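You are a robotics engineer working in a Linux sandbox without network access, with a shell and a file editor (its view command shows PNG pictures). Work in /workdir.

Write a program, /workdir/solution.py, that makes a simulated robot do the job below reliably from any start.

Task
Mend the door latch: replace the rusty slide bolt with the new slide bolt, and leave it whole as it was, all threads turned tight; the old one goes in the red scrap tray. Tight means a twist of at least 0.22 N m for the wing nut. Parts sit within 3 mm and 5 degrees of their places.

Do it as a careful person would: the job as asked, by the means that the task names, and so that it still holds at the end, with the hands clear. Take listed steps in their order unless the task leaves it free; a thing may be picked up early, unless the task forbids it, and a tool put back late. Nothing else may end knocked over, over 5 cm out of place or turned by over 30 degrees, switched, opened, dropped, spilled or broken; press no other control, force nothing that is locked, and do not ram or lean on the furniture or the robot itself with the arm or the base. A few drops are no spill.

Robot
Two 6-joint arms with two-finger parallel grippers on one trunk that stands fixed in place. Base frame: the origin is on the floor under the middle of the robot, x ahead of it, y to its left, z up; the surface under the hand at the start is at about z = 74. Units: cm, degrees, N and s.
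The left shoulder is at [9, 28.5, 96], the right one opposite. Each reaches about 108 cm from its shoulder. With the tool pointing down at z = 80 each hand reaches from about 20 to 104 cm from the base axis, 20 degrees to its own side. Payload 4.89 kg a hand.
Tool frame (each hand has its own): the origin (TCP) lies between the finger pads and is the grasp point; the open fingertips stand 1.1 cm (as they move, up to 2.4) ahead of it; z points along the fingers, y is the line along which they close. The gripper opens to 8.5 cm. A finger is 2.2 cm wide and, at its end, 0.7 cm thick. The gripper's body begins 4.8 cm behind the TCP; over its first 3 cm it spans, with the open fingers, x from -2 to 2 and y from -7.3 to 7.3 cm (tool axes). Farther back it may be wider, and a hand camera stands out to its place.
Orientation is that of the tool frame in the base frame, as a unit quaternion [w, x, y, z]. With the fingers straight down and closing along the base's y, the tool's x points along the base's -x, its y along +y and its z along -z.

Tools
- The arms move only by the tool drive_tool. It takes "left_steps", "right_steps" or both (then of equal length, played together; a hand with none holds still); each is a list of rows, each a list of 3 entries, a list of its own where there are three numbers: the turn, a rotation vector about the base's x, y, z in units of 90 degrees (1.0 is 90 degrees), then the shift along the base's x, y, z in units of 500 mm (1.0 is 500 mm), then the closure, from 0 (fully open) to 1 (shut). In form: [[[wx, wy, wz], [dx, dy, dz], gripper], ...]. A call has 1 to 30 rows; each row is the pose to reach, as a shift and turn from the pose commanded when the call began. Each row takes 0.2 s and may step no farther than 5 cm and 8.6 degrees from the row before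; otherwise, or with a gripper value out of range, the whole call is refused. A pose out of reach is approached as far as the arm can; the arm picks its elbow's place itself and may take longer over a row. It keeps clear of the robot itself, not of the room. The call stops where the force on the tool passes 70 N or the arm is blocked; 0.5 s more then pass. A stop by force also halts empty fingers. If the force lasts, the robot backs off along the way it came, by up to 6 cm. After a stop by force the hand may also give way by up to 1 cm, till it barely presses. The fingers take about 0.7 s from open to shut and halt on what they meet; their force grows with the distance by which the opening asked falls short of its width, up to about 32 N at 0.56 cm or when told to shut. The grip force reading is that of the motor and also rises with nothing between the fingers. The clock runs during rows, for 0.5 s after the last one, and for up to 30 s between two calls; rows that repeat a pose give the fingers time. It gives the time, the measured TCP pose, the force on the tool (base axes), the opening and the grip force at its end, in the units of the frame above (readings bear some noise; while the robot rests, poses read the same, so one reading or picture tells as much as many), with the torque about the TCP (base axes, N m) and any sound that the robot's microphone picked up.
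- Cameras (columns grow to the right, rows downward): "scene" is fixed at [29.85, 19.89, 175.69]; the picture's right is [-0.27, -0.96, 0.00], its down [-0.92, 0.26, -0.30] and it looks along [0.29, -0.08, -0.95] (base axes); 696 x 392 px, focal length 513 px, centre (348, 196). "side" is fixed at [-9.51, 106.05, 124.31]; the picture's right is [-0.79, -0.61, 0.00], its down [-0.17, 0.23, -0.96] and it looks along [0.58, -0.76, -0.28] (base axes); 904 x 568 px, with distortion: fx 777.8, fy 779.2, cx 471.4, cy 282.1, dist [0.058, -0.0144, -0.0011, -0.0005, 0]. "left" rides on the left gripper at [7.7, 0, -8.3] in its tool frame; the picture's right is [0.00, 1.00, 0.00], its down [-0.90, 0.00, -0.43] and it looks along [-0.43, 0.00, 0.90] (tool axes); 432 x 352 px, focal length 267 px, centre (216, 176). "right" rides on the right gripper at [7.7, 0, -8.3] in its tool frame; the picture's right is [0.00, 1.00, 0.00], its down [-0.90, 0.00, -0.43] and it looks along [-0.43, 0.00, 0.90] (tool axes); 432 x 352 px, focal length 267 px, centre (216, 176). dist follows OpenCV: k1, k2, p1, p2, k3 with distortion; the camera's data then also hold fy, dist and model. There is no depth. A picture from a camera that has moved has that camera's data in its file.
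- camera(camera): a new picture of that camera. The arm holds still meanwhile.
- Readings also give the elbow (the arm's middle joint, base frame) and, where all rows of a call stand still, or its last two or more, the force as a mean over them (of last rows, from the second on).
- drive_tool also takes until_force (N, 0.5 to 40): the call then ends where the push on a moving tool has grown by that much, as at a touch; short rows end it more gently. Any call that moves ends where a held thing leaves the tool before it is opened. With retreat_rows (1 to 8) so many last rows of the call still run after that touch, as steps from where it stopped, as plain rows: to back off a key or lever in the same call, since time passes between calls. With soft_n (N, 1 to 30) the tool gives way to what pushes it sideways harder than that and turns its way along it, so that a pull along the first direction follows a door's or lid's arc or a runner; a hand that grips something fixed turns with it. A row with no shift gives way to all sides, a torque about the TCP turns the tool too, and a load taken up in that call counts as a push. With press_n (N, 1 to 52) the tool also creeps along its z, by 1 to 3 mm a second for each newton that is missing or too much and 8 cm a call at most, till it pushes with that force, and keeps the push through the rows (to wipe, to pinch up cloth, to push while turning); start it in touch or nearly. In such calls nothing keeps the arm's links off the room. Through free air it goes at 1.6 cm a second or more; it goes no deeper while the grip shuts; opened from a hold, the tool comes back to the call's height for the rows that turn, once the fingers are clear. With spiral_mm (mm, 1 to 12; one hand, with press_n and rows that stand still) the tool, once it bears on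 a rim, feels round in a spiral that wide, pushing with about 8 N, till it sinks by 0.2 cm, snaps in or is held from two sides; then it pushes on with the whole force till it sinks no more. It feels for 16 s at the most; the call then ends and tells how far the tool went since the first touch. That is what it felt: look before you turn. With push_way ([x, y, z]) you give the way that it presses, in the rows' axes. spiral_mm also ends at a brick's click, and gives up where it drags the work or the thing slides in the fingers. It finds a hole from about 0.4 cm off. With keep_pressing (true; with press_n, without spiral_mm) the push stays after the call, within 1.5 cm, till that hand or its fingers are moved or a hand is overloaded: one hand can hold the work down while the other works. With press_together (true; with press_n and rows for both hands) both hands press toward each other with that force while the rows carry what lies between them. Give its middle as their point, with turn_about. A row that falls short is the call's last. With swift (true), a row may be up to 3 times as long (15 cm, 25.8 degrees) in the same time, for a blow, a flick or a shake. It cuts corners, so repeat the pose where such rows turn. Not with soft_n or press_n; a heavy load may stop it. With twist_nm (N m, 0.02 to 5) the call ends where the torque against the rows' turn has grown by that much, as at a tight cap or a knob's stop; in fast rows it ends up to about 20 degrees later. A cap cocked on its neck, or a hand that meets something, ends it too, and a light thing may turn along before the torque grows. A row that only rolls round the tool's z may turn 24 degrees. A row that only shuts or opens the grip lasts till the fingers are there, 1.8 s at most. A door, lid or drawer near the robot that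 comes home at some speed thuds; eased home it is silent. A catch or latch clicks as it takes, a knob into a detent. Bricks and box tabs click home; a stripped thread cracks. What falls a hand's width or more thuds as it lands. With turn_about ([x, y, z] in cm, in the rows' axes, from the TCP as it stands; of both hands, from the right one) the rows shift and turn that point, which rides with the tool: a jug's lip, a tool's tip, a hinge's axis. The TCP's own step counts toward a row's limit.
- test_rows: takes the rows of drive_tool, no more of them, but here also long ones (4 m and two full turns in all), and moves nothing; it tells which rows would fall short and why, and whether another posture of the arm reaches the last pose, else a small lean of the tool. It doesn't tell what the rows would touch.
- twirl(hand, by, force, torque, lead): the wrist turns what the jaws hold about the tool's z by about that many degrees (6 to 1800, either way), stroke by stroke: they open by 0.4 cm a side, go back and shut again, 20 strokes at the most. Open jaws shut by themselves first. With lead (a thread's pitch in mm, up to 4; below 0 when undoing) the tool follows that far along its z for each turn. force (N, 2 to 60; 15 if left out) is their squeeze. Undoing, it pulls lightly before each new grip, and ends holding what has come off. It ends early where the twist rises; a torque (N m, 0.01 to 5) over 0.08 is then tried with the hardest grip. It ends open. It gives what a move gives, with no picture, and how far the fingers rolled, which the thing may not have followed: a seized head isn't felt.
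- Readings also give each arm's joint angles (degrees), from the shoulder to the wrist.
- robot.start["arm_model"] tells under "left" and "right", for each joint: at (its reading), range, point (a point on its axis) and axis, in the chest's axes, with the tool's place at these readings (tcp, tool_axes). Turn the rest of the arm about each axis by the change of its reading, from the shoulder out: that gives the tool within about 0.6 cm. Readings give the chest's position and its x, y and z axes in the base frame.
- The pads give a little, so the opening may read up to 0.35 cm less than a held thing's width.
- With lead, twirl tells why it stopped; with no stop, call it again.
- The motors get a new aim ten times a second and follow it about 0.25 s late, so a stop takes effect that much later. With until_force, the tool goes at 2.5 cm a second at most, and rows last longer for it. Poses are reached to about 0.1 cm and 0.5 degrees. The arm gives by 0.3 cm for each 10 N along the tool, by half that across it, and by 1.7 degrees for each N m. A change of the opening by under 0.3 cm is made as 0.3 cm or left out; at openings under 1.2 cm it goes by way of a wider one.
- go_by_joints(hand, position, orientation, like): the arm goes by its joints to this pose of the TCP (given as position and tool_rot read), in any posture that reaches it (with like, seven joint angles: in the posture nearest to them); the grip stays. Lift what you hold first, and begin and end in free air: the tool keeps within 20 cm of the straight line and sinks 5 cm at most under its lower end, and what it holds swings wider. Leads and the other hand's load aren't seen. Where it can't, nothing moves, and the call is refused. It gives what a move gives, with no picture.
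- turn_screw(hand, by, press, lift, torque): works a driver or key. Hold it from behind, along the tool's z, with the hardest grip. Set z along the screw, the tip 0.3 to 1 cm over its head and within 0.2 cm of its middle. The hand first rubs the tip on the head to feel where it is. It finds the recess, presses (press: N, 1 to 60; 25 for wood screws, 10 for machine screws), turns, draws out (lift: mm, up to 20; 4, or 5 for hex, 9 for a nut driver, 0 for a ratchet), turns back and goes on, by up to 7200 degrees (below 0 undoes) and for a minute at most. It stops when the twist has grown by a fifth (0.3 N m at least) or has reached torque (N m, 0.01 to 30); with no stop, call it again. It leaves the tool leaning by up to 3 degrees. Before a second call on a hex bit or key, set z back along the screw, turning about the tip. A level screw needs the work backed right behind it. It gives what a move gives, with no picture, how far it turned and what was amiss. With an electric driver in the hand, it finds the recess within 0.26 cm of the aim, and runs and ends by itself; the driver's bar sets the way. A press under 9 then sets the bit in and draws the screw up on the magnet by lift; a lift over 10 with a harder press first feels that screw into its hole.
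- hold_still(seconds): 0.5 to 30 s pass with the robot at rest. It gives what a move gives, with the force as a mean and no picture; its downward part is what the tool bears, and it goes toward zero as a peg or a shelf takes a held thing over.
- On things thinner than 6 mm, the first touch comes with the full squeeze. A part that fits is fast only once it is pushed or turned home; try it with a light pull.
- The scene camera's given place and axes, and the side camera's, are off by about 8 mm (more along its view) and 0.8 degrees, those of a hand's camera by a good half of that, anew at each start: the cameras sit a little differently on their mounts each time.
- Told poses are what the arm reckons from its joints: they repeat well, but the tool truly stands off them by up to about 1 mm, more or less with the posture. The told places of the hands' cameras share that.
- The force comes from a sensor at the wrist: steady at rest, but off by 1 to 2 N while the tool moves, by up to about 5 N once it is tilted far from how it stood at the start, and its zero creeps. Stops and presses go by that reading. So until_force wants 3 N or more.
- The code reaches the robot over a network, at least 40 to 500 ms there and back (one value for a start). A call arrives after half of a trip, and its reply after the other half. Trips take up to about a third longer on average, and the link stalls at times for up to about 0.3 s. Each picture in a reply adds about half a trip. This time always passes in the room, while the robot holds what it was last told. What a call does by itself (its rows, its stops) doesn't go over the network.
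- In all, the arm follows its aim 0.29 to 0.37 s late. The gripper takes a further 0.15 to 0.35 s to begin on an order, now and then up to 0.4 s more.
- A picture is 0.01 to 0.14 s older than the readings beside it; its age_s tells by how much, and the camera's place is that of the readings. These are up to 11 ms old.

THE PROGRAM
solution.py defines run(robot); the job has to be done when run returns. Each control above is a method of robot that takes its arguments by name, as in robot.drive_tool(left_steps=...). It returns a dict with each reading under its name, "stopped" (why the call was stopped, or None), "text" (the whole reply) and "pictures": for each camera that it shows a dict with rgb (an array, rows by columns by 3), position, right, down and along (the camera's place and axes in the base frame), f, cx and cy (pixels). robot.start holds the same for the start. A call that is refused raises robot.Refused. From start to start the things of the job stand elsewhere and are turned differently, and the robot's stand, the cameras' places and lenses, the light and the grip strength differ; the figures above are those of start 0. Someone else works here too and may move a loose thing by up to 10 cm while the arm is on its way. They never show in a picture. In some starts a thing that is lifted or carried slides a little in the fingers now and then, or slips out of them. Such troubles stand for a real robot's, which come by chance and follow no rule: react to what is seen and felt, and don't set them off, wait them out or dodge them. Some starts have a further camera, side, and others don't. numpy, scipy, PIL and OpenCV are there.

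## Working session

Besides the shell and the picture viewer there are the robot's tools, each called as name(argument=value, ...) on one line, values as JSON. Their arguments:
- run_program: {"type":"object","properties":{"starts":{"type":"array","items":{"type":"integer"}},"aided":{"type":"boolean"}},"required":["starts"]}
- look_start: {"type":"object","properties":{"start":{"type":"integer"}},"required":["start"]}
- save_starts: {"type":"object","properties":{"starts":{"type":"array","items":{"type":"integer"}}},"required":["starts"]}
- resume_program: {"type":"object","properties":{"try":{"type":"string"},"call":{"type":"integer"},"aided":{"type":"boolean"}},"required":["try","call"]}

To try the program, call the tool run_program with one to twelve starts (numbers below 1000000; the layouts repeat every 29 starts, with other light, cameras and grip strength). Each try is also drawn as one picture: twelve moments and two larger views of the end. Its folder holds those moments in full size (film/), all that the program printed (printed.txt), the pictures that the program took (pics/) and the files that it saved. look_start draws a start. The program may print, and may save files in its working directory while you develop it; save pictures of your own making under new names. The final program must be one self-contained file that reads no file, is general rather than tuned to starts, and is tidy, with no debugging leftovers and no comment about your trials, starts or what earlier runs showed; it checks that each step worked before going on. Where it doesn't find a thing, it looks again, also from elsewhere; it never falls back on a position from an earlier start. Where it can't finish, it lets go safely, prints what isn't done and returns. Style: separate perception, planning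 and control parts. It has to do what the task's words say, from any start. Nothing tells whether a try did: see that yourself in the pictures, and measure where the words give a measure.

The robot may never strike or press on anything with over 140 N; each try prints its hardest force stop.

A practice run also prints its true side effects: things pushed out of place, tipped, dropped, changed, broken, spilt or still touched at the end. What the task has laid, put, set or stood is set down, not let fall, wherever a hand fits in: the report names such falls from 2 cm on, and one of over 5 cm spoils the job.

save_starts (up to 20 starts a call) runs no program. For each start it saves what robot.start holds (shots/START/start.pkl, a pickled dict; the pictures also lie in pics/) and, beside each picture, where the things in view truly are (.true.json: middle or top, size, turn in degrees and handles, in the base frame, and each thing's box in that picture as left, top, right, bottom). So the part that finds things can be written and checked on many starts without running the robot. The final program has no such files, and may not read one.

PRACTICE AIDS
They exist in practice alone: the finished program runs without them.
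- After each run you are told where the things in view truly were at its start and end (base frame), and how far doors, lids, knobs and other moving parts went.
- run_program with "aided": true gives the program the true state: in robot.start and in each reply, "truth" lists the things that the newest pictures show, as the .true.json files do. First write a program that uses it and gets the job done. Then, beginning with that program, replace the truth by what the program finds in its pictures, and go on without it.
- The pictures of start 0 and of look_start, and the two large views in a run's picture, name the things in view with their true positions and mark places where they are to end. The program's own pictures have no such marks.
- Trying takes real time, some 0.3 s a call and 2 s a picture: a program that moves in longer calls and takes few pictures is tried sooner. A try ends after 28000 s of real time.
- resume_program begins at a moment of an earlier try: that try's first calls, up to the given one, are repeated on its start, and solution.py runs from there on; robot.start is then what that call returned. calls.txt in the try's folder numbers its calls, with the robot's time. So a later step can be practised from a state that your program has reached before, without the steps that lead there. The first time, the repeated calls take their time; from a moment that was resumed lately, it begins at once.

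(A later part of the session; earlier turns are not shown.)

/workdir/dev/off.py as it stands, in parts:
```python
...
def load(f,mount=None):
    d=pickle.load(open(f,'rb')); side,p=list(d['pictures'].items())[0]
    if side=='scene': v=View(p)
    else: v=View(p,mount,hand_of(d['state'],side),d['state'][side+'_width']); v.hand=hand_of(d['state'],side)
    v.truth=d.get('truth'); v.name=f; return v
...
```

View /workdir/v/a.png

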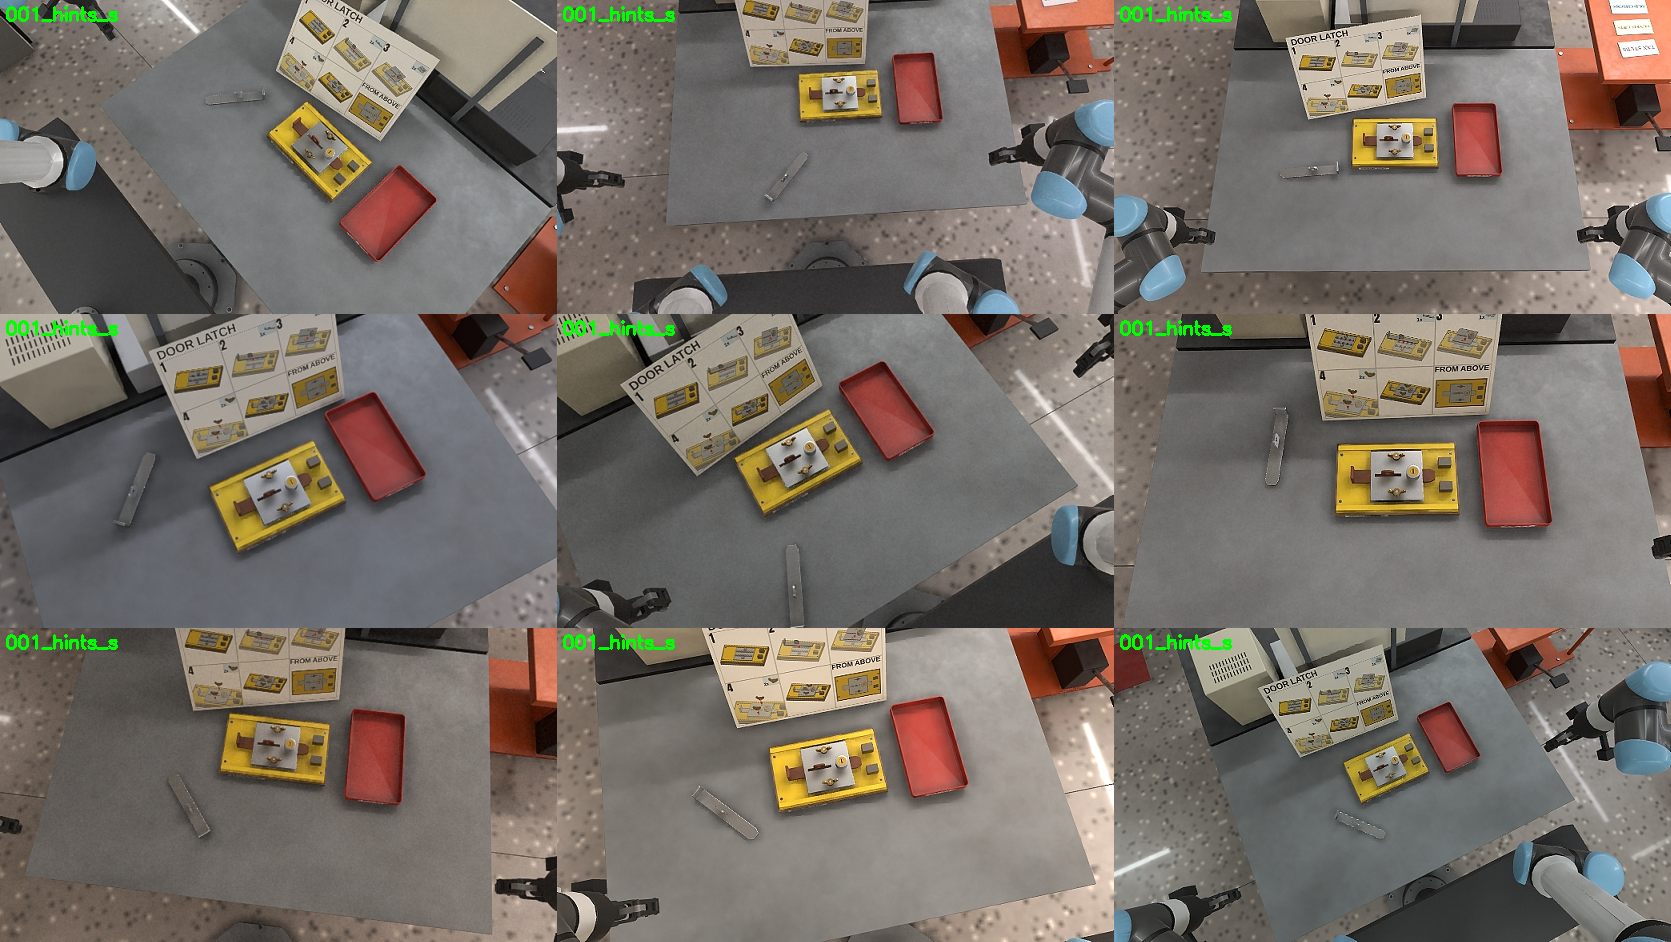

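run_program(starts=[100,102,103,118,111,123,10,201,202,204,205,207], aided=true)

```text
start 100: the program ran to its end; ended at 991 s after 569 calls; force stops 0; side effects: none; picture: runs/015_start100/film.png
truly, at the start (base frame, cm): new slide bolt middle [62.1, 26.6, 76.0], turned 144.0 degrees; latch cover middle [69.5, -5.0, 78.7], turned -90.0 degrees; wing nut middle [65.1, -5.0, 78.8], turned -90.0 degrees; wing nut middle [73.9, -5.0, 78.8], turned -90.0 degrees; rusty slide bolt middle [69.5, -4.2, 78.6], turned -90.0 degrees; red scrap tray top [70.5, -32.5, 74.4], turned -90.0 degrees; leaflet middle [92.0, 6.3, 87.3], turned -81.0 degrees; red scrap tray middle [70.5, -32.5, 75.5], turned -90.0 degrees
truly, at the end (base frame, cm): new slide bolt middle [69.4, -4.2, 78.6], turned -90.0 degrees; latch cover middle [69.5, -5.0, 78.7], turned -90.0 degrees; wing nut middle [65.1, -5.0, 78.8], turned -124.0 degrees; wing nut middle [73.9, -5.0, 78.8], turned 55.0 degrees; rusty slide bolt middle [70.5, -32.5, 76.4], turned 0.0 degrees; red scrap tray top [70.5, -32.5, 74.4], turned -90.0 degrees
new bolt: it slipped out of the fingers
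The latch is mended.
calls 569 clock 991.3 pics 106

start 102: the program ran to its end; ended at 985 s after 498 calls; force stops 0; side effects: none; picture: runs/015_start102/film.png
truly, at the start (base frame, cm): new slide bolt middle [46.7, 9.2, 76.0], turned -40.0 degrees; latch cover middle [74.5, -10.0, 78.7], turned -90.0 degrees; wing nut middle [70.1, -10.0, 78.8], turned -90.0 degrees; wing nut middle [78.9, -10.0, 78.8], turned -90.0 degrees; rusty slide bolt middle [74.5, -9.2, 78.6], turned -90.0 degrees; red scrap tray top [75.5, -37.5, 74.4], turned -90.0 degrees; red scrap tray middle [75.5, -37.5, 75.5], turned -90.0 degrees
truly, at the end (base frame, cm): new slide bolt middle [74.5, -9.2, 78.6], turned -90.0 degrees; latch cover middle [74.6, -10.0, 78.7], turned -90.0 degrees; wing nut middle [70.1, -10.0, 78.8], turned 54.0 degrees; wing nut middle [78.9, -10.0, 78.8], turned 54.0 degrees; rusty slide bolt middle [75.5, -37.4, 76.4], turned 0.0 degrees; red scrap tray top [75.5, -37.5, 74.4], turned -90.0 degrees
The latch is mended.
calls 498 clock 985.4 pics 90

start 103: the program ran to its end; ended at 894 s after 536 calls; force stops 0; side effects: none; picture: runs/015_start103/film.png
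truly, at the start (base frame, cm): new slide bolt middle [69.7, 28.2, 76.0], turned 94.0 degrees; latch cover middle [79.5, 0.0, 78.7], turned -90.0 degrees; wing nut middle [75.1, 0.0, 78.8], turned -90.0 degrees; wing nut middle [83.9, 0.0, 78.8], turned -90.0 degrees; rusty slide bolt middle [79.5, 0.8, 78.6], turned -90.0 degrees; red scrap tray top [80.5, -27.5, 74.4], turned -90.0 degrees; red scrap tray middle [80.5, -27.5, 75.5], turned -90.0 degrees
truly, at the end (base frame, cm): new slide bolt middle [79.5, 0.9, 78.6], turned -90.0 degrees; latch cover middle [79.5, 0.0, 78.7], turned -90.0 degrees; wing nut middle [75.1, 0.0, 78.8], turned -127.0 degrees; wing nut middle [83.9, 0.0, 78.8], turned 53.0 degrees; rusty slide bolt middle [80.8, -27.3, 76.4], turned 0.0 degrees; red scrap tray top [80.5, -27.5, 74.4], turned -90.0 degrees
The latch is mended.
calls 536 clock 894.1 pics 90

start 118: the program ran to its end; ended at 1033 s after 548 calls; force stops 0; side effects: none; picture: runs/015_start118/film.png
truly, at the start (base frame, cm): new slide bolt middle [43.0, 23.5, 76.0], turned 92.0 degrees; latch cover middle [69.5, 10.0, 78.7], turned -90.0 degrees; wing nut middle [65.1, 10.0, 78.8], turned -90.0 degrees; wing nut middle [73.9, 10.0, 78.8], turned -90.0 degrees; rusty slide bolt middle [69.5, 10.8, 78.6], turned -90.0 degrees; red scrap tray top [70.5, -17.5, 74.4], turned -90.0 degrees; red scrap tray middle [70.5, -17.5, 75.5], turned -90.0 degrees
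truly, at the end (base frame, cm): new slide bolt middle [69.5, 10.8, 78.6], turned -90.0 degrees; latch cover middle [69.5, 10.0, 78.7], turned -90.0 degrees; wing nut middle [65.1, 10.0, 78.8], turned 50.0 degrees; wing nut middle [73.9, 10.0, 78.8], turned -128.0 degrees; rusty slide bolt middle [70.3, -17.5, 76.4], turned 0.0 degrees; red scrap tray top [70.5, -17.5, 74.4], turned -90.0 degrees
The latch is mended.
calls 548 clock 1032.8 pics 101

start 111: the program ran to its end; ended at 1160 s after 617 calls; force stops 0; side effects: none; picture: runs/015_start111/film.png
truly, at the start (base frame, cm): new slide bolt middle [55.9, 21.3, 76.0], turned 38.0 degrees; latch cover middle [74.5, 0.0, 78.7], turned -90.0 degrees; wing nut middle [70.1, 0.0, 78.8], turned -90.0 degrees; wing nut middle [78.9, 0.0, 78.8], turned -90.0 degrees; rusty slide bolt middle [74.5, 0.8, 78.6], turned -90.0 degrees; red scrap tray top [75.5, -27.5, 74.4], turned -90.0 degrees; red scrap tray middle [75.5, -27.5, 75.5], turned -90.0 degrees; leaflet middle [96.9, 6.2, 87.3], turned -78.0 degrees
truly, at the end (base frame, cm): new slide bolt middle [74.6, 0.7, 78.6], turned -90.0 degrees; latch cover middle [74.5, 0.0, 78.7], turned -90.0 degrees; wing nut middle [70.1, 0.0, 78.8], turned -129.0 degrees; wing nut middle [78.9, 0.0, 78.8], turned -128.0 degrees; rusty slide bolt middle [75.8, -27.5, 76.4], turned 0.0 degrees; red scrap tray top [75.5, -27.5, 74.4], turned -90.0 degrees
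wing nut: it slipped out of the fingers
The latch is mended.
calls 617 clock 1160.1 pics 105

start 123: the program ran to its end; ended at 988 s after 518 calls; force stops 0; side effects: none; picture: runs/015_start123/film.png
truly, at the start (base frame, cm): new slide bolt middle [60.8, 23.3, 76.0], turned -167.0 degrees; latch cover middle [69.5, 5.0, 78.7], turned -90.0 degrees; wing nut middle [65.1, 5.0, 78.8], turned -90.0 degrees; wing nut middle [73.9, 5.0, 78.8], turned -90.0 degrees; rusty slide bolt middle [69.5, 5.8, 78.6], turned -90.0 degrees; red scrap tray top [70.5, -22.5, 74.4], turned -90.0 degrees; red scrap tray middle [70.5, -22.5, 75.5], turned -90.0 degrees
truly, at the end (base frame, cm): new slide bolt middle [69.5, 5.8, 78.6], turned -90.0 degrees; latch cover middle [69.5, 5.0, 78.7], turned -90.0 degrees; wing nut middle [65.1, 5.0, 78.8], turned 53.0 degrees; wing nut middle [73.9, 5.0, 78.8], turned 55.0 degrees; rusty slide bolt middle [70.8, -22.2, 76.4], turned 0.0 degrees; red scrap tray top [70.5, -22.5, 74.4], turned -90.0 degrees
The latch is mended.
calls 518 clock 987.5 pics 94

start 10: the program ran to its end; ended at 1137 s after 520 calls; force stops 0; side effects: none; picture: runs/015_start10/film.png
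truly, at the start (base frame, cm): new slide bolt middle [72.9, 17.5, 76.0], turned -8.0 degrees; latch cover middle [69.5, -5.0, 78.7], turned -90.0 degrees; wing nut middle [65.1, -5.0, 78.8], turned -90.0 degrees; wing nut middle [73.9, -5.0, 78.8], turned -90.0 degrees; rusty slide bolt middle [69.5, -4.2, 78.6], turned -90.0 degrees; red scrap tray top [70.5, -32.5, 74.4], turned -90.0 degrees; red scrap tray middle [70.5, -32.5, 75.5], turned -90.0 degrees; leaflet middle [96.7, -12.9, 87.3], turned -92.0 degrees
truly, at the end (base frame, cm): new slide bolt middle [69.5, -4.4, 78.6], turned -90.0 degrees; latch cover middle [69.5, -5.0, 78.7], turned -90.0 degrees; wing nut middle [65.1, -5.0, 78.8], turned 49.0 degrees; wing nut middle [73.9, -5.0, 78.8], turned 54.0 degrees; rusty slide bolt middle [70.6, -32.4, 76.4], turned 180.0 degrees; red scrap tray top [70.5, -32.5, 74.4], turned -90.0 degrees
cover: it slipped out of the fingers
The latch is mended.
calls 520 clock 1137.1 pics 94

start 201: the program ran to its end; ended at 969 s after 499 calls; force stops 0; side effects: none; picture: runs/015_start201/film.png
truly, at the start (base frame, cm): new slide bolt middle [54.6, 16.6, 76.0], turned -159.0 degrees; latch cover middle [69.5, -5.0, 78.7], turned -90.0 degrees; wing nut middle [65.1, -5.0, 78.8], turned -90.0 degrees; wing nut middle [73.9, -5.0, 78.8], turned -90.0 degrees; rusty slide bolt middle [69.5, -4.2, 78.6], turned -90.0 degrees; red scrap tray top [70.5, -32.5, 74.4], turned -90.0 degrees; red scrap tray middle [70.5, -32.5, 75.5], turned -90.0 degrees; leaflet middle [92.3, 0.7, 87.3], turned -76.0 degrees
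truly, at the end (base frame, cm): new slide bolt middle [69.5, -4.4, 78.6], turned -90.0 degrees; latch cover middle [69.5, -5.0, 78.7], turned -90.0 degrees; wing nut middle [65.1, -5.0, 78.8], turned -126.0 degrees; wing nut middle [73.9, -5.0, 78.8], turned -130.0 degrees; rusty slide bolt middle [70.8, -32.4, 76.4], turned 0.0 degrees; red scrap tray top [70.5, -32.5, 74.4], turned -90.0 degrees
The latch is mended.
calls 499 clock 968.6 pics 88

start 202: the program ran to its end; ended at 943 s after 490 calls; force stops 0; side effects: none; picture: runs/015_start202/film.png
truly, at the start (base frame, cm): new slide bolt middle [48.4, 12.9, 76.0], turned -138.0 degrees; latch cover middle [64.5, -5.0, 78.7], turned -90.0 degrees; wing nut middle [60.1, -5.0, 78.8], turned -90.0 degrees; wing nut middle [68.9, -5.0, 78.8], turned -90.0 degrees; rusty slide bolt middle [64.5, -4.2, 78.6], turned -90.0 degrees; red scrap tray top [65.5, -32.5, 74.4], turned -90.0 degrees; red scrap tray middle [65.5, -32.5, 75.5], turned -90.0 degrees; leaflet middle [91.5, 2.3, 87.3], turned -93.0 degrees
truly, at the end (base frame, cm): new slide bolt middle [64.5, -4.4, 78.6], turned -90.0 degrees; latch cover middle [64.5, -5.0, 78.7], turned -90.0 degrees; wing nut middle [60.1, -5.0, 78.8], turned 54.0 degrees; wing nut middle [68.9, -5.0, 78.8], turned 53.0 degrees; rusty slide bolt middle [65.6, -32.6, 76.4], turned 0.0 degrees; red scrap tray top [65.5, -32.5, 74.4], turned -90.0 degrees; red scrap tray middle [65.5, -32.5, 75.5], turned -90.0 degrees
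The latch is mended.
calls 490 clock 942.5 pics 88

start 204: the program ran to its end; ended at 923 s after 519 calls; force stops 0; side effects: none; picture: runs/015_start204/film.png
truly, at the start (base frame, cm): new slide bolt middle [73.1, 25.3, 76.0], turned -78.0 degrees; latch cover middle [74.5, -5.0, 78.7], turned -90.0 degrees; wing nut middle [70.1, -5.0, 78.8], turned -90.0 degrees; wing nut middle [78.9, -5.0, 78.8], turned -90.0 degrees; rusty slide bolt middle [74.5, -4.2, 78.6], turned -90.0 degrees; red scrap tray top [75.5, -32.5, 74.4], turned -90.0 degrees; red scrap tray middle [75.5, -32.5, 75.5], turned -90.0 degrees
truly, at the end (base frame, cm): new slide bolt middle [74.5, -4.3, 78.6], turned -90.0 degrees; latch cover middle [74.5, -5.0, 78.7], turned -90.0 degrees; wing nut middle [70.1, -5.0, 78.8], turned -127.0 degrees; wing nut middle [78.9, -5.0, 78.8], turned -128.0 degrees; rusty slide bolt middle [75.5, -32.7, 76.4], turned -180.0 degrees; red scrap tray top [75.5, -32.5, 74.4], turned -90.0 degrees
The latch is mended.
calls 519 clock 922.8 pics 88

start 205: the program ran to its end; ended at 1231 s after 620 calls; force stops 0; side effects: none; picture: runs/015_start205/film.png
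truly, at the start (base frame, cm): new slide bolt middle [43.0, 23.5, 76.0], turned 92.0 degrees; latch cover middle [69.5, 10.0, 78.7], turned -90.0 degrees; wing nut middle [65.1, 10.0, 78.8], turned -90.0 degrees; wing nut middle [73.9, 10.0, 78.8], turned -90.0 degrees; rusty slide bolt middle [69.5, 10.8, 78.6], turned -90.0 degrees; red scrap tray top [70.5, -17.5, 74.4], turned -90.0 degrees; red scrap tray middle [70.5, -17.5, 75.5], turned -90.0 degrees; leaflet middle [91.5, 14.9, 87.3], turned -86.0 degrees
truly, at the end (base frame, cm): new slide bolt middle [69.5, 10.6, 78.6], turned -90.0 degrees; latch cover middle [69.5, 10.0, 78.7], turned -90.0 degrees; wing nut middle [65.1, 10.0, 78.8], turned -127.0 degrees; wing nut middle [73.9, 10.0, 78.8], turned -131.0 degrees; rusty slide bolt middle [70.8, -17.3, 76.4], turned 0.0 degrees; red scrap tray top [70.5, -17.5, 74.4], turned -90.0 degrees
The latch is mended.
calls 620 clock 1231.0 pics 115

start 207: the program ran to its end; ended at 948 s after 524 calls; force stops 0; side effects: none; picture: runs/015_start207/film.png
truly, at the start (base frame, cm): new slide bolt middle [48.4, 9.7, 76.0], turned 111.0 degrees; latch cover middle [69.5, -5.0, 78.7], turned -90.0 degrees; wing nut middle [65.1, -5.0, 78.8], turned -90.0 degrees; wing nut middle [73.9, -5.0, 78.8], turned -90.0 degrees; rusty slide bolt middle [69.5, -4.2, 78.6], turned -90.0 degrees; red scrap tray top [70.5, -32.5, 74.4], turned -90.0 degrees; red scrap tray middle [70.5, -32.5, 75.5], turned -90.0 degrees; leaflet middle [90.4, 2.5, 87.3], turned -90.0 degrees
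truly, at the end (base frame, cm): new slide bolt middle [69.5, -4.2, 78.6], turned -90.0 degrees; latch cover middle [69.4, -5.0, 78.7], turned -90.0 degrees; wing nut middle [65.1, -5.0, 78.8], turned -127.0 degrees; wing nut middle [73.9, -5.0, 78.8], turned 53.0 degrees; rusty slide bolt middle [70.8, -32.3, 76.4], turned 0.0 degrees; red scrap tray top [70.5, -32.5, 74.4], turned -90.0 degrees
The latch is mended.
calls 524 clock 947.7 pics 94
```

```bash
cd /workdir; python3 dev/sm.py 015; ls runs/015_start100 | grep -v pkl; python3 - <<'EOF'
import pickle,glob
f=sorted(glob.glob('runs/015_start100/*.pkl'))[-1]
for t in pickle.load(open(f,'rb'))['truth']: print(t)
EOF
```

```text
== runs/015_start10
    [181 425]      r feel<carry 12 {'until_force': 14} (69.52 -8.83 85.81 y0.0 t0.1) w0.00 F [0.3 0.  0.1] M [-0.04  0.04 -0.03] stopped in row 12 (right hand): the held thin
    [181 425] put raised Setback('it slipped out of the fingers')
    [197 448] locate cover (69.46 -5.48 78.90 y1.7 t15.6) err [-0.02 -0.05  0.01] yaw -0.3 truetilt 15.0
    [290 613] inhand new bolt 0.65 slid -0.04 dxy -0.04 -0.04 tilt 0.1 err [-0.1, 0.14, 0.32] 0.0
== runs/015_start100
    [46 58] locate scrap tray (70.82 -32.32 74.00 y-0.0 t0.0) err [ 0.32  0.18 -0.  ] yaw -0.0 truetilt 0.0
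    [267 463] inhand new bolt 0.80 slid 1.22 dxy 0.12 0.00 tilt 0.1 err [0.1, 0.23, 0.39] 0.3
    [290 497]      r move<carry 6  (68.47 -3.05 85.43 y90.5 t0.3) w0.00 F [ 0.   0.3 -0.1] M [-0.07  0.01  0.03] stopped in row 5 (right hand): the held thing left the tool;
    [290 497] put raised Setback('it slipped out of the fingers')
    [306 515] locate new bolt (68.74 -4.49 77.20 y-0.3 t18.0) err [0.06 0.02 0.1 ] yaw -0.3 truetilt 19.0
== runs/015_start102
== runs/015_start103
== runs/015_start111
    [388 691] start False h4.44
    [392 701] put raised Setback('it slipped out of the fingers')
    [402 711] locate wing nut (70.30 -0.39 78.70 y-0.5 t54.0) err [ 0.19 -0.05  0.02] yaw -0.5 truetilt 55.0
    [529 962] inhand wing nut 0.70 slid 0.29 dxy 0.08 -0.01 tilt 0.2 err [0.14, 0.17, -0.31] 0.2
    [533 976] start False h4.44
== runs/015_start118
    [292 549] inhand new bolt 0.63 slid 0.53 dxy -0.03 -0.01 tilt 0.2 err [0.05, -0.16, -0.52] -0.6
== runs/015_start123
== runs/015_start201
== runs/015_start202
== runs/015_start204
== runs/015_start205
    [53 82] recognise new bolt None
    [60 93] recognise new bolt None
    [100 119] recognise new bolt None
    [106 131] recognise new bolt None
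    [112 142] recognise new bolt None
    [118 154] recognise new bolt None
    [125 170] recognise new bolt None
    [132 185] recognise new bolt None
    [139 200] recognise new bolt None
    [146 215] recognise new bolt None
== runs/015_start207
calls.txt
film
film.png
log.txt
pics
printed.txt
solution.py
{'name': 'new slide bolt', 'centre': [69.4, -4.2, 78.6], 'size': [19.5, 3.2, 4.0], 'yaw': -90.0, 'tilt': 0, 'foot_top_z': [76.6, 80.6]}
{'name': 'latch cover', 'centre': [69.5, -5.0, 78.7], 'size': [12.0, 12.0, 2.7], 'yaw': -90.0, 'tilt': 0, 'foot_top_z': [77.4, 80.1]}
{'name': 'wing nut', 'centre': [65.1, -5.0, 78.8], 'size': [4.2, 1.7, 2.2], 'yaw': -124.0, 'tilt': 0, 'foot_top_z': [77.7, 79.8]}
{'name': 'wing nut', 'centre': [73.9, -5.0, 78.8], 'size': [4.2, 1.7, 2.2], 'yaw': 55.0, 'tilt': 0, 'foot_top_z': [77.7, 79.8]}
{'name': 'rusty slide bolt', 'centre': [70.5, -32.5, 76.4], 'size': [19.5, 3.2, 4.0], 'yaw': 0.0, 'tilt': 0, 'foot_top_z': [74.4, 78.4]}
{'name': 'red scrap tray', 'top': [70.5, -32.5, 74.4], 'size': [13.8, 24.8], 'yaw': -90.0}
{'name': 'leaflet', 'centre': [92.0, 6.3, 87.3], 'size': [42.0, 19.3, 26.5], 'yaw': -81.0, 'tilt': 0, 'foot_top_z': [74.0, 100.5]}
{'name': 'red scrap tray', 'centre': [70.5, -32.5, 75.5], 'size': [15.0, 26.0, 3.0], 'yaw': -90.0, 'tilt': 0, 'foot_top_z': [74.0, 77.0]}
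```

View /workdir/runs/015_start111/film.png

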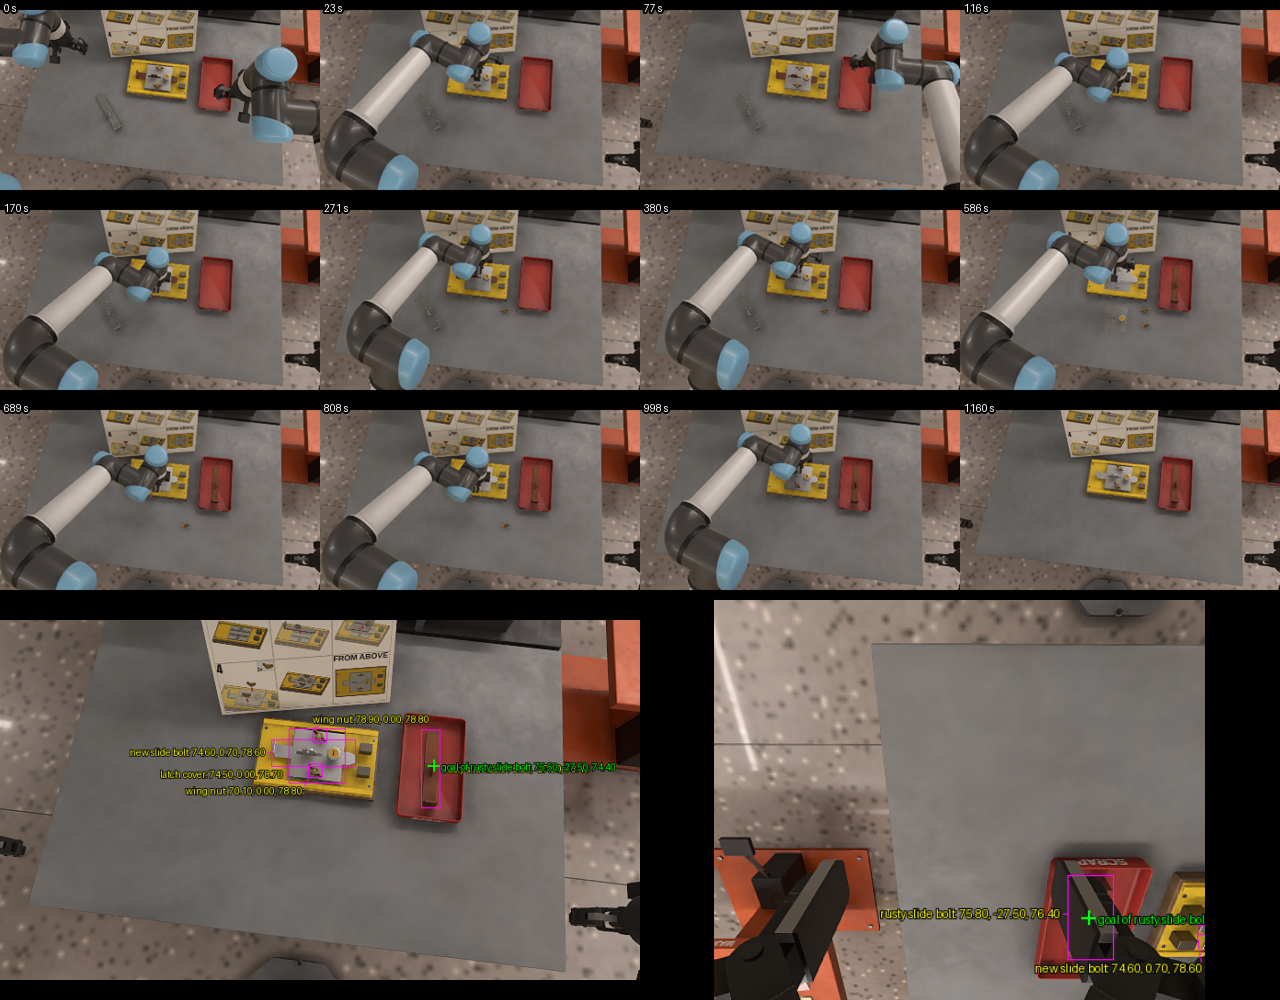

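```bash
cd /workdir; grep -v -E "^\[[0-9 ]+\]      [lr] " runs/015_start205/log.txt | cut -c1-200 | sed -n '18,125p'; grep -il -E "crack|thud|click" runs/015_*/log.txt
```

```text
[38 59] leaflet_pose (82.20 14.59 74.00 y4.0 t0.0) cpu 0.8
[38 59] measure_latch True {'left': '(69.55 10.07 74.00 y-0.0 t0.0)', 'right': '(69.46 10.07 74.00 y-0.1 t0.3)'} cpu 2.1
[40 65]    pic 014_hints_s.pkl
[40 65] hints new bolt ['(69.38 -25.81 74.00 y-90.2 t0.0)', '(73.56 -25.83 74.00 y89.8 t0.0)', '(16.49 57.00 74.00 y91.3 t0.0)'] cpu 0.4
[43 70]    pic 015_confirm_r.pkl
[46 74]    pic 016_confirm_r.pkl
[46 74] best_fit   scrap tray n1 0.52 (70.59 -17.15 73.90 y-0.9 t1.7) cpu 0.0
[46 74] best_fit   scrap tray n8 0.66 (70.52 -17.44 74.49 y-0.1 t1.3) cpu 0.1
[46 74] recognise scrap tray (70.72 -17.26 74.00 y-0.0 t0.0) cpu 0.5
[46 74] locate scrap tray (70.72 -17.26 74.00 y-0.0 t0.0) err [0.22 0.24 0.  ] yaw -0.0 truetilt 0.0 cpu 0.6
[50 78]    pic 017_confirm_r.pkl
[53 82]    pic 018_confirm_r.pkl
[53 82] best_fit   new bolt n1 0.00 None cpu 0.0
[53 82] best_fit   new bolt n8 0.24 (67.49 -26.37 73.72 y-90.1 t1.9) cpu 0.1
[53 82] best_fit   new bolt n12 0.38 (67.36 -25.93 75.58 y90.0 t69.2) cpu 0.1
[53 82] recognise new bolt None cpu 2.8
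[57 89]    pic 019_confirm_r.pkl
[60 93]    pic 020_confirm_r.pkl
[60 93] best_fit   new bolt n1 0.00 None cpu 0.0
[60 93] best_fit   new bolt n8 0.25 (70.05 -26.37 73.74 y89.8 t1.5) cpu 0.1
[60 93] best_fit   new bolt n12 0.37 (72.11 -25.39 75.53 y-88.4 t79.5) cpu 0.1
[60 93] recognise new bolt None cpu 2.4
[61 93]    test: right hand would fall short: row 2 (row 2: the arm would meet the other arm; short by 32.5 cm and 28.0 degrees; no clear posture reaches the last pose from here)
[63 100]    test: left hand would fall short: row 2 (row 2: the arm would meet the robot's body; short by 7.4 cm and 4.0 degrees; no clear posture reaches the last pose from here; it does with the too
[64 100]    test: left hand would fall short: row 2 (row 2: the arm would meet the robot's body; short by 10.1 cm and 4.0 degrees; no clear posture reaches the last pose from here; it does with the to
[65 100]    test: left hand would fall short: row 2 (row 2: the arm would meet the robot's body; short by 12.2 cm and 5.0 degrees; no clear posture reaches the last pose from here; it does with the to
[66 100]    test: left hand would fall short: row 2 (row 2: the arm would meet the robot's body; short by 14.1 cm and 5.0 degrees; no clear posture reaches the last pose from here)
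[67 100]    test: left hand would fall short: row 2 (row 2: the arm would meet the robot's body; short by 15.6 cm and 6.0 degrees; no clear posture reaches the last pose from here)
[68 100]    test: left hand would fall short: row 2 (row 2: the arm would meet the robot's body; short by 17.2 cm and 6.0 degrees; no clear posture reaches the last pose from here)
[69 100]    test: left hand would fall short: row 2 (row 2: the arm would meet the robot's body; short by 18.7 cm and 7.0 degrees; no clear posture reaches the last pose from here)
[70 100]    test: left hand would fall short: row 1, 2 (row 1: the arm would meet the robot's body; short by 0.5 cm and 0.0 degrees; no clear posture reaches the last pose from here)
[71 100]    test: left hand would fall short: row 1, 2 (row 1: the arm would meet the robot's body; short by 1.3 cm and 0.0 degrees; no clear posture reaches the last pose from here)
[72 100]    test: left hand would fall short: row 1, 2 (row 1: the arm would meet the robot's body; short by 2.5 cm and 1.0 degrees; no clear posture reaches the last pose from here)
[73 100]    test: left hand would fall short: row 1, 2 (row 1: the arm would meet the robot's body; short by 3.9 cm and 1.0 degrees; no clear posture reaches the last pose from here)
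[74 100]    test: left hand would fall short: row 1, 2 (row 1: the arm would meet the robot's body; short by 5.1 cm and 1.0 degrees; no clear posture reaches the last pose from here)
[75 100]    test: left hand would fall short: row 1, 2 (row 1: the arm would meet the robot's body; short by 6.0 cm and 1.0 degrees; no clear posture reaches the last pose from here)
[76 100]    test: left hand would fall short: row 1, 2 (row 1: the arm would meet the robot's body; short by 6.9 cm and 2.0 degrees; no clear posture reaches the last pose from here)
[77 100]    test: left hand would fall short: row 1, 2 (row 1: the arm would meet the robot's body; short by 7.8 cm and 2.0 degrees; no clear posture reaches the last pose from here)
[81 110]    pic 021_confirm_l.pkl
[82 110]    test: left hand would fall short: row 1, 2 (row 1: the arm would meet the robot's body; short by 9.1 cm and 41.0 degrees; no clear posture reaches the last pose from here; it does with the
[83 110]    test: left hand would fall short: row 1, 2 (row 1: the arm would meet the robot's body; short by 9.2 cm and 41.0 degrees; no clear posture reaches the last pose from here; it does with the
[84 110]    test: left hand would fall short: row 1, 2 (row 1: the arm would meet the robot's body; short by 9.3 cm and 42.0 degrees; no clear posture reaches the last pose from here; it does with the
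[85 110]    test: left hand would fall short: row 1, 2 (row 1: the arm would meet the robot's body; short by 9.5 cm and 42.0 degrees; no clear posture reaches the last pose from here; it does with the
[86 110]    test: left hand would fall short: row 1, 2 (row 1: the arm would meet the robot's body; short by 9.9 cm and 42.0 degrees; no clear posture reaches the last pose from here)
[87 110]    test: left hand would fall short: row 1, 2 (row 1: the arm would meet the robot's body; short by 10.3 cm and 42.0 degrees; no clear posture reaches the last pose from here)
[88 110]    test: left hand would fall short: row 1, 2 (row 1: the arm would meet the robot's body; short by 10.7 cm and 42.0 degrees; no clear posture reaches the last pose from here)
[89 110]    test: left hand would fall short: row 1, 2 (row 1: the arm would meet the robot's body; short by 11.3 cm and 42.0 degrees; no clear posture reaches the last pose from here)
[90 110]    test: left hand would fall short: row 1, 2 (row 1: the arm would meet the robot's body; short by 11.8 cm and 42.0 degrees; no clear posture reaches the last pose from here)
[91 110]    test: left hand would fall short: row 1, 2 (row 1: the arm would meet the robot's body; short by 12.5 cm and 42.0 degrees; no clear posture reaches the last pose from here)
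[92 110]    test: left hand would fall short: row 1, 2 (row 1: the arm would meet the robot's body; short by 13.2 cm and 42.0 degrees; no clear posture reaches the last pose from here)
[93 110]    test: left hand would fall short: row 1, 2 (row 1: the arm would meet the robot's body; short by 14.0 cm and 42.0 degrees; no clear posture reaches the last pose from here)
[94 110]    test: left hand would fall short: row 1, 2 (row 1: the arm would meet the robot's body; short by 14.7 cm and 42.0 degrees; no clear posture reaches the last pose from here)
[95 110]    test: left hand would fall short: row 1, 2 (row 1: the arm would meet the robot's body; short by 15.5 cm and 42.0 degrees; no clear posture reaches the last pose from here)
[96 110]    test: left hand would fall short: row 1, 2 (row 1: the arm would meet the robot's body; short by 16.3 cm and 42.0 degrees; no clear posture reaches the last pose from here)
[100 119]    pic 022_confirm_l.pkl
[100 119] best_fit   new bolt n1 0.10 (17.17 56.96 74.06 y86.7 t5.0) cpu 0.0
[100 119] best_fit   new bolt n8 0.26 (25.81 51.88 74.25 y0.7 t8.3) cpu 0.1
[100 119] best_fit   new bolt n12 0.40 (27.56 51.28 76.88 y0.6 t104.3) cpu 0.1
[100 119] recognise new bolt None cpu 2.3
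[103 126]    pic 023_locate_l.pkl
[106 131]    pic 024_locate_l.pkl
[106 131] best_fit   new bolt n0 0.00 None cpu 0.0
[106 131] best_fit   new bolt n8 0.25 (57.75 7.90 76.11 y0.0 t9.4) cpu 0.1
[106 131] best_fit   new bolt n12 0.26 (59.03 9.33 78.07 y0.0 t99.4) cpu 0.2
[106 131] recognise new bolt None cpu 2.8
[109 138]    pic 025_locate_l.pkl
[112 142]    pic 026_locate_l.pkl
[112 142] best_fit   new bolt n0 0.00 None cpu 0.0
[112 142] best_fit   new bolt n8 0.27 (60.49 6.30 80.05 y179.8 t20.5) cpu 0.1
[112 142] best_fit   new bolt n12 0.16 (62.04 11.81 75.83 y27.3 t84.2) cpu 0.2
[112 142] recognise new bolt None cpu 2.8
[115 150]    pic 027_locate_l.pkl
[118 154]    pic 028_locate_l.pkl
[118 154] best_fit   new bolt n0 0.00 None cpu 0.0
[118 154] best_fit   new bolt n8 0.17 (46.64 21.34 75.48 y0.0 t11.5) cpu 0.1
[118 154] best_fit   new bolt n12 0.32 (59.01 9.48 77.19 y2.4 t101.5) cpu 0.2
[118 154] recognise new bolt None cpu 2.8
[122 165]    pic 029_locate_r.pkl
[125 170]    pic 030_locate_r.pkl
[125 170] best_fit   new bolt n0 0.00 None cpu 0.0
[125 170] best_fit   new bolt n8 0.30 (59.72 5.24 78.41 y-0.1 t11.4) cpu 0.1
[125 170] best_fit   new bolt n12 0.25 (67.09 -8.65 75.02 y91.5 t87.5) cpu 0.2
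[125 170] recognise new bolt None cpu 2.8
[129 181]    pic 031_locate_l.pkl
[132 185]    pic 032_locate_l.pkl
[132 185] best_fit   new bolt n0 0.00 None cpu 0.0
[132 185] best_fit   new bolt n8 0.26 (69.24 25.59 75.53 y89.9 t5.1) cpu 0.1
[132 185] best_fit   new bolt n12 0.25 (68.05 25.39 75.29 y-96.0 t85.5) cpu 0.2
[132 185] recognise new bolt None cpu 2.9
[136 196]    pic 033_locate_r.pkl
[139 200]    pic 034_locate_r.pkl
[139 200] best_fit   new bolt n0 0.00 None cpu 0.0
[139 200] best_fit   new bolt n8 0.16 (56.87 5.07 75.63 y-178.8 t11.6) cpu 0.1
[139 200] best_fit   new bolt n12 0.28 (59.10 2.54 76.42 y-172.0 t101.8) cpu 0.2
[139 200] recognise new bolt None cpu 2.7
[143 211]    pic 035_locate_l.pkl
[146 215]    pic 036_locate_l.pkl
[146 215] best_fit   new bolt n0 0.00 None cpu 0.0
[146 215] best_fit   new bolt n8 0.21 (46.38 22.88 74.48 y0.3 t10.8) cpu 0.1
[146 215] best_fit   new bolt n12 0.31 (57.79 15.50 76.85 y-1.0 t77.7) cpu 0.2
[146 215] recognise new bolt None cpu 2.6
[149 222]    pic 037_locate_l.pkl
[152 227]    pic 038_locate_l.pkl
[152 227] best_fit   new bolt n0 0.00 None cpu 0.0
[152 227] best_fit   new bolt n8 0.63 (43.14 22.07 74.05 y2.3 t5.5) cpu 0.1
[152 227] best_fit   new bolt n12 0.43 (43.20 19.97 75.30 y2.3 t28.2) cpu 0.1
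[152 227] recognise new bolt (43.10 22.18 74.00 y2.3 t0.0) cpu 2.5
[156 235]    pic 039_confirm_l.pkl
```

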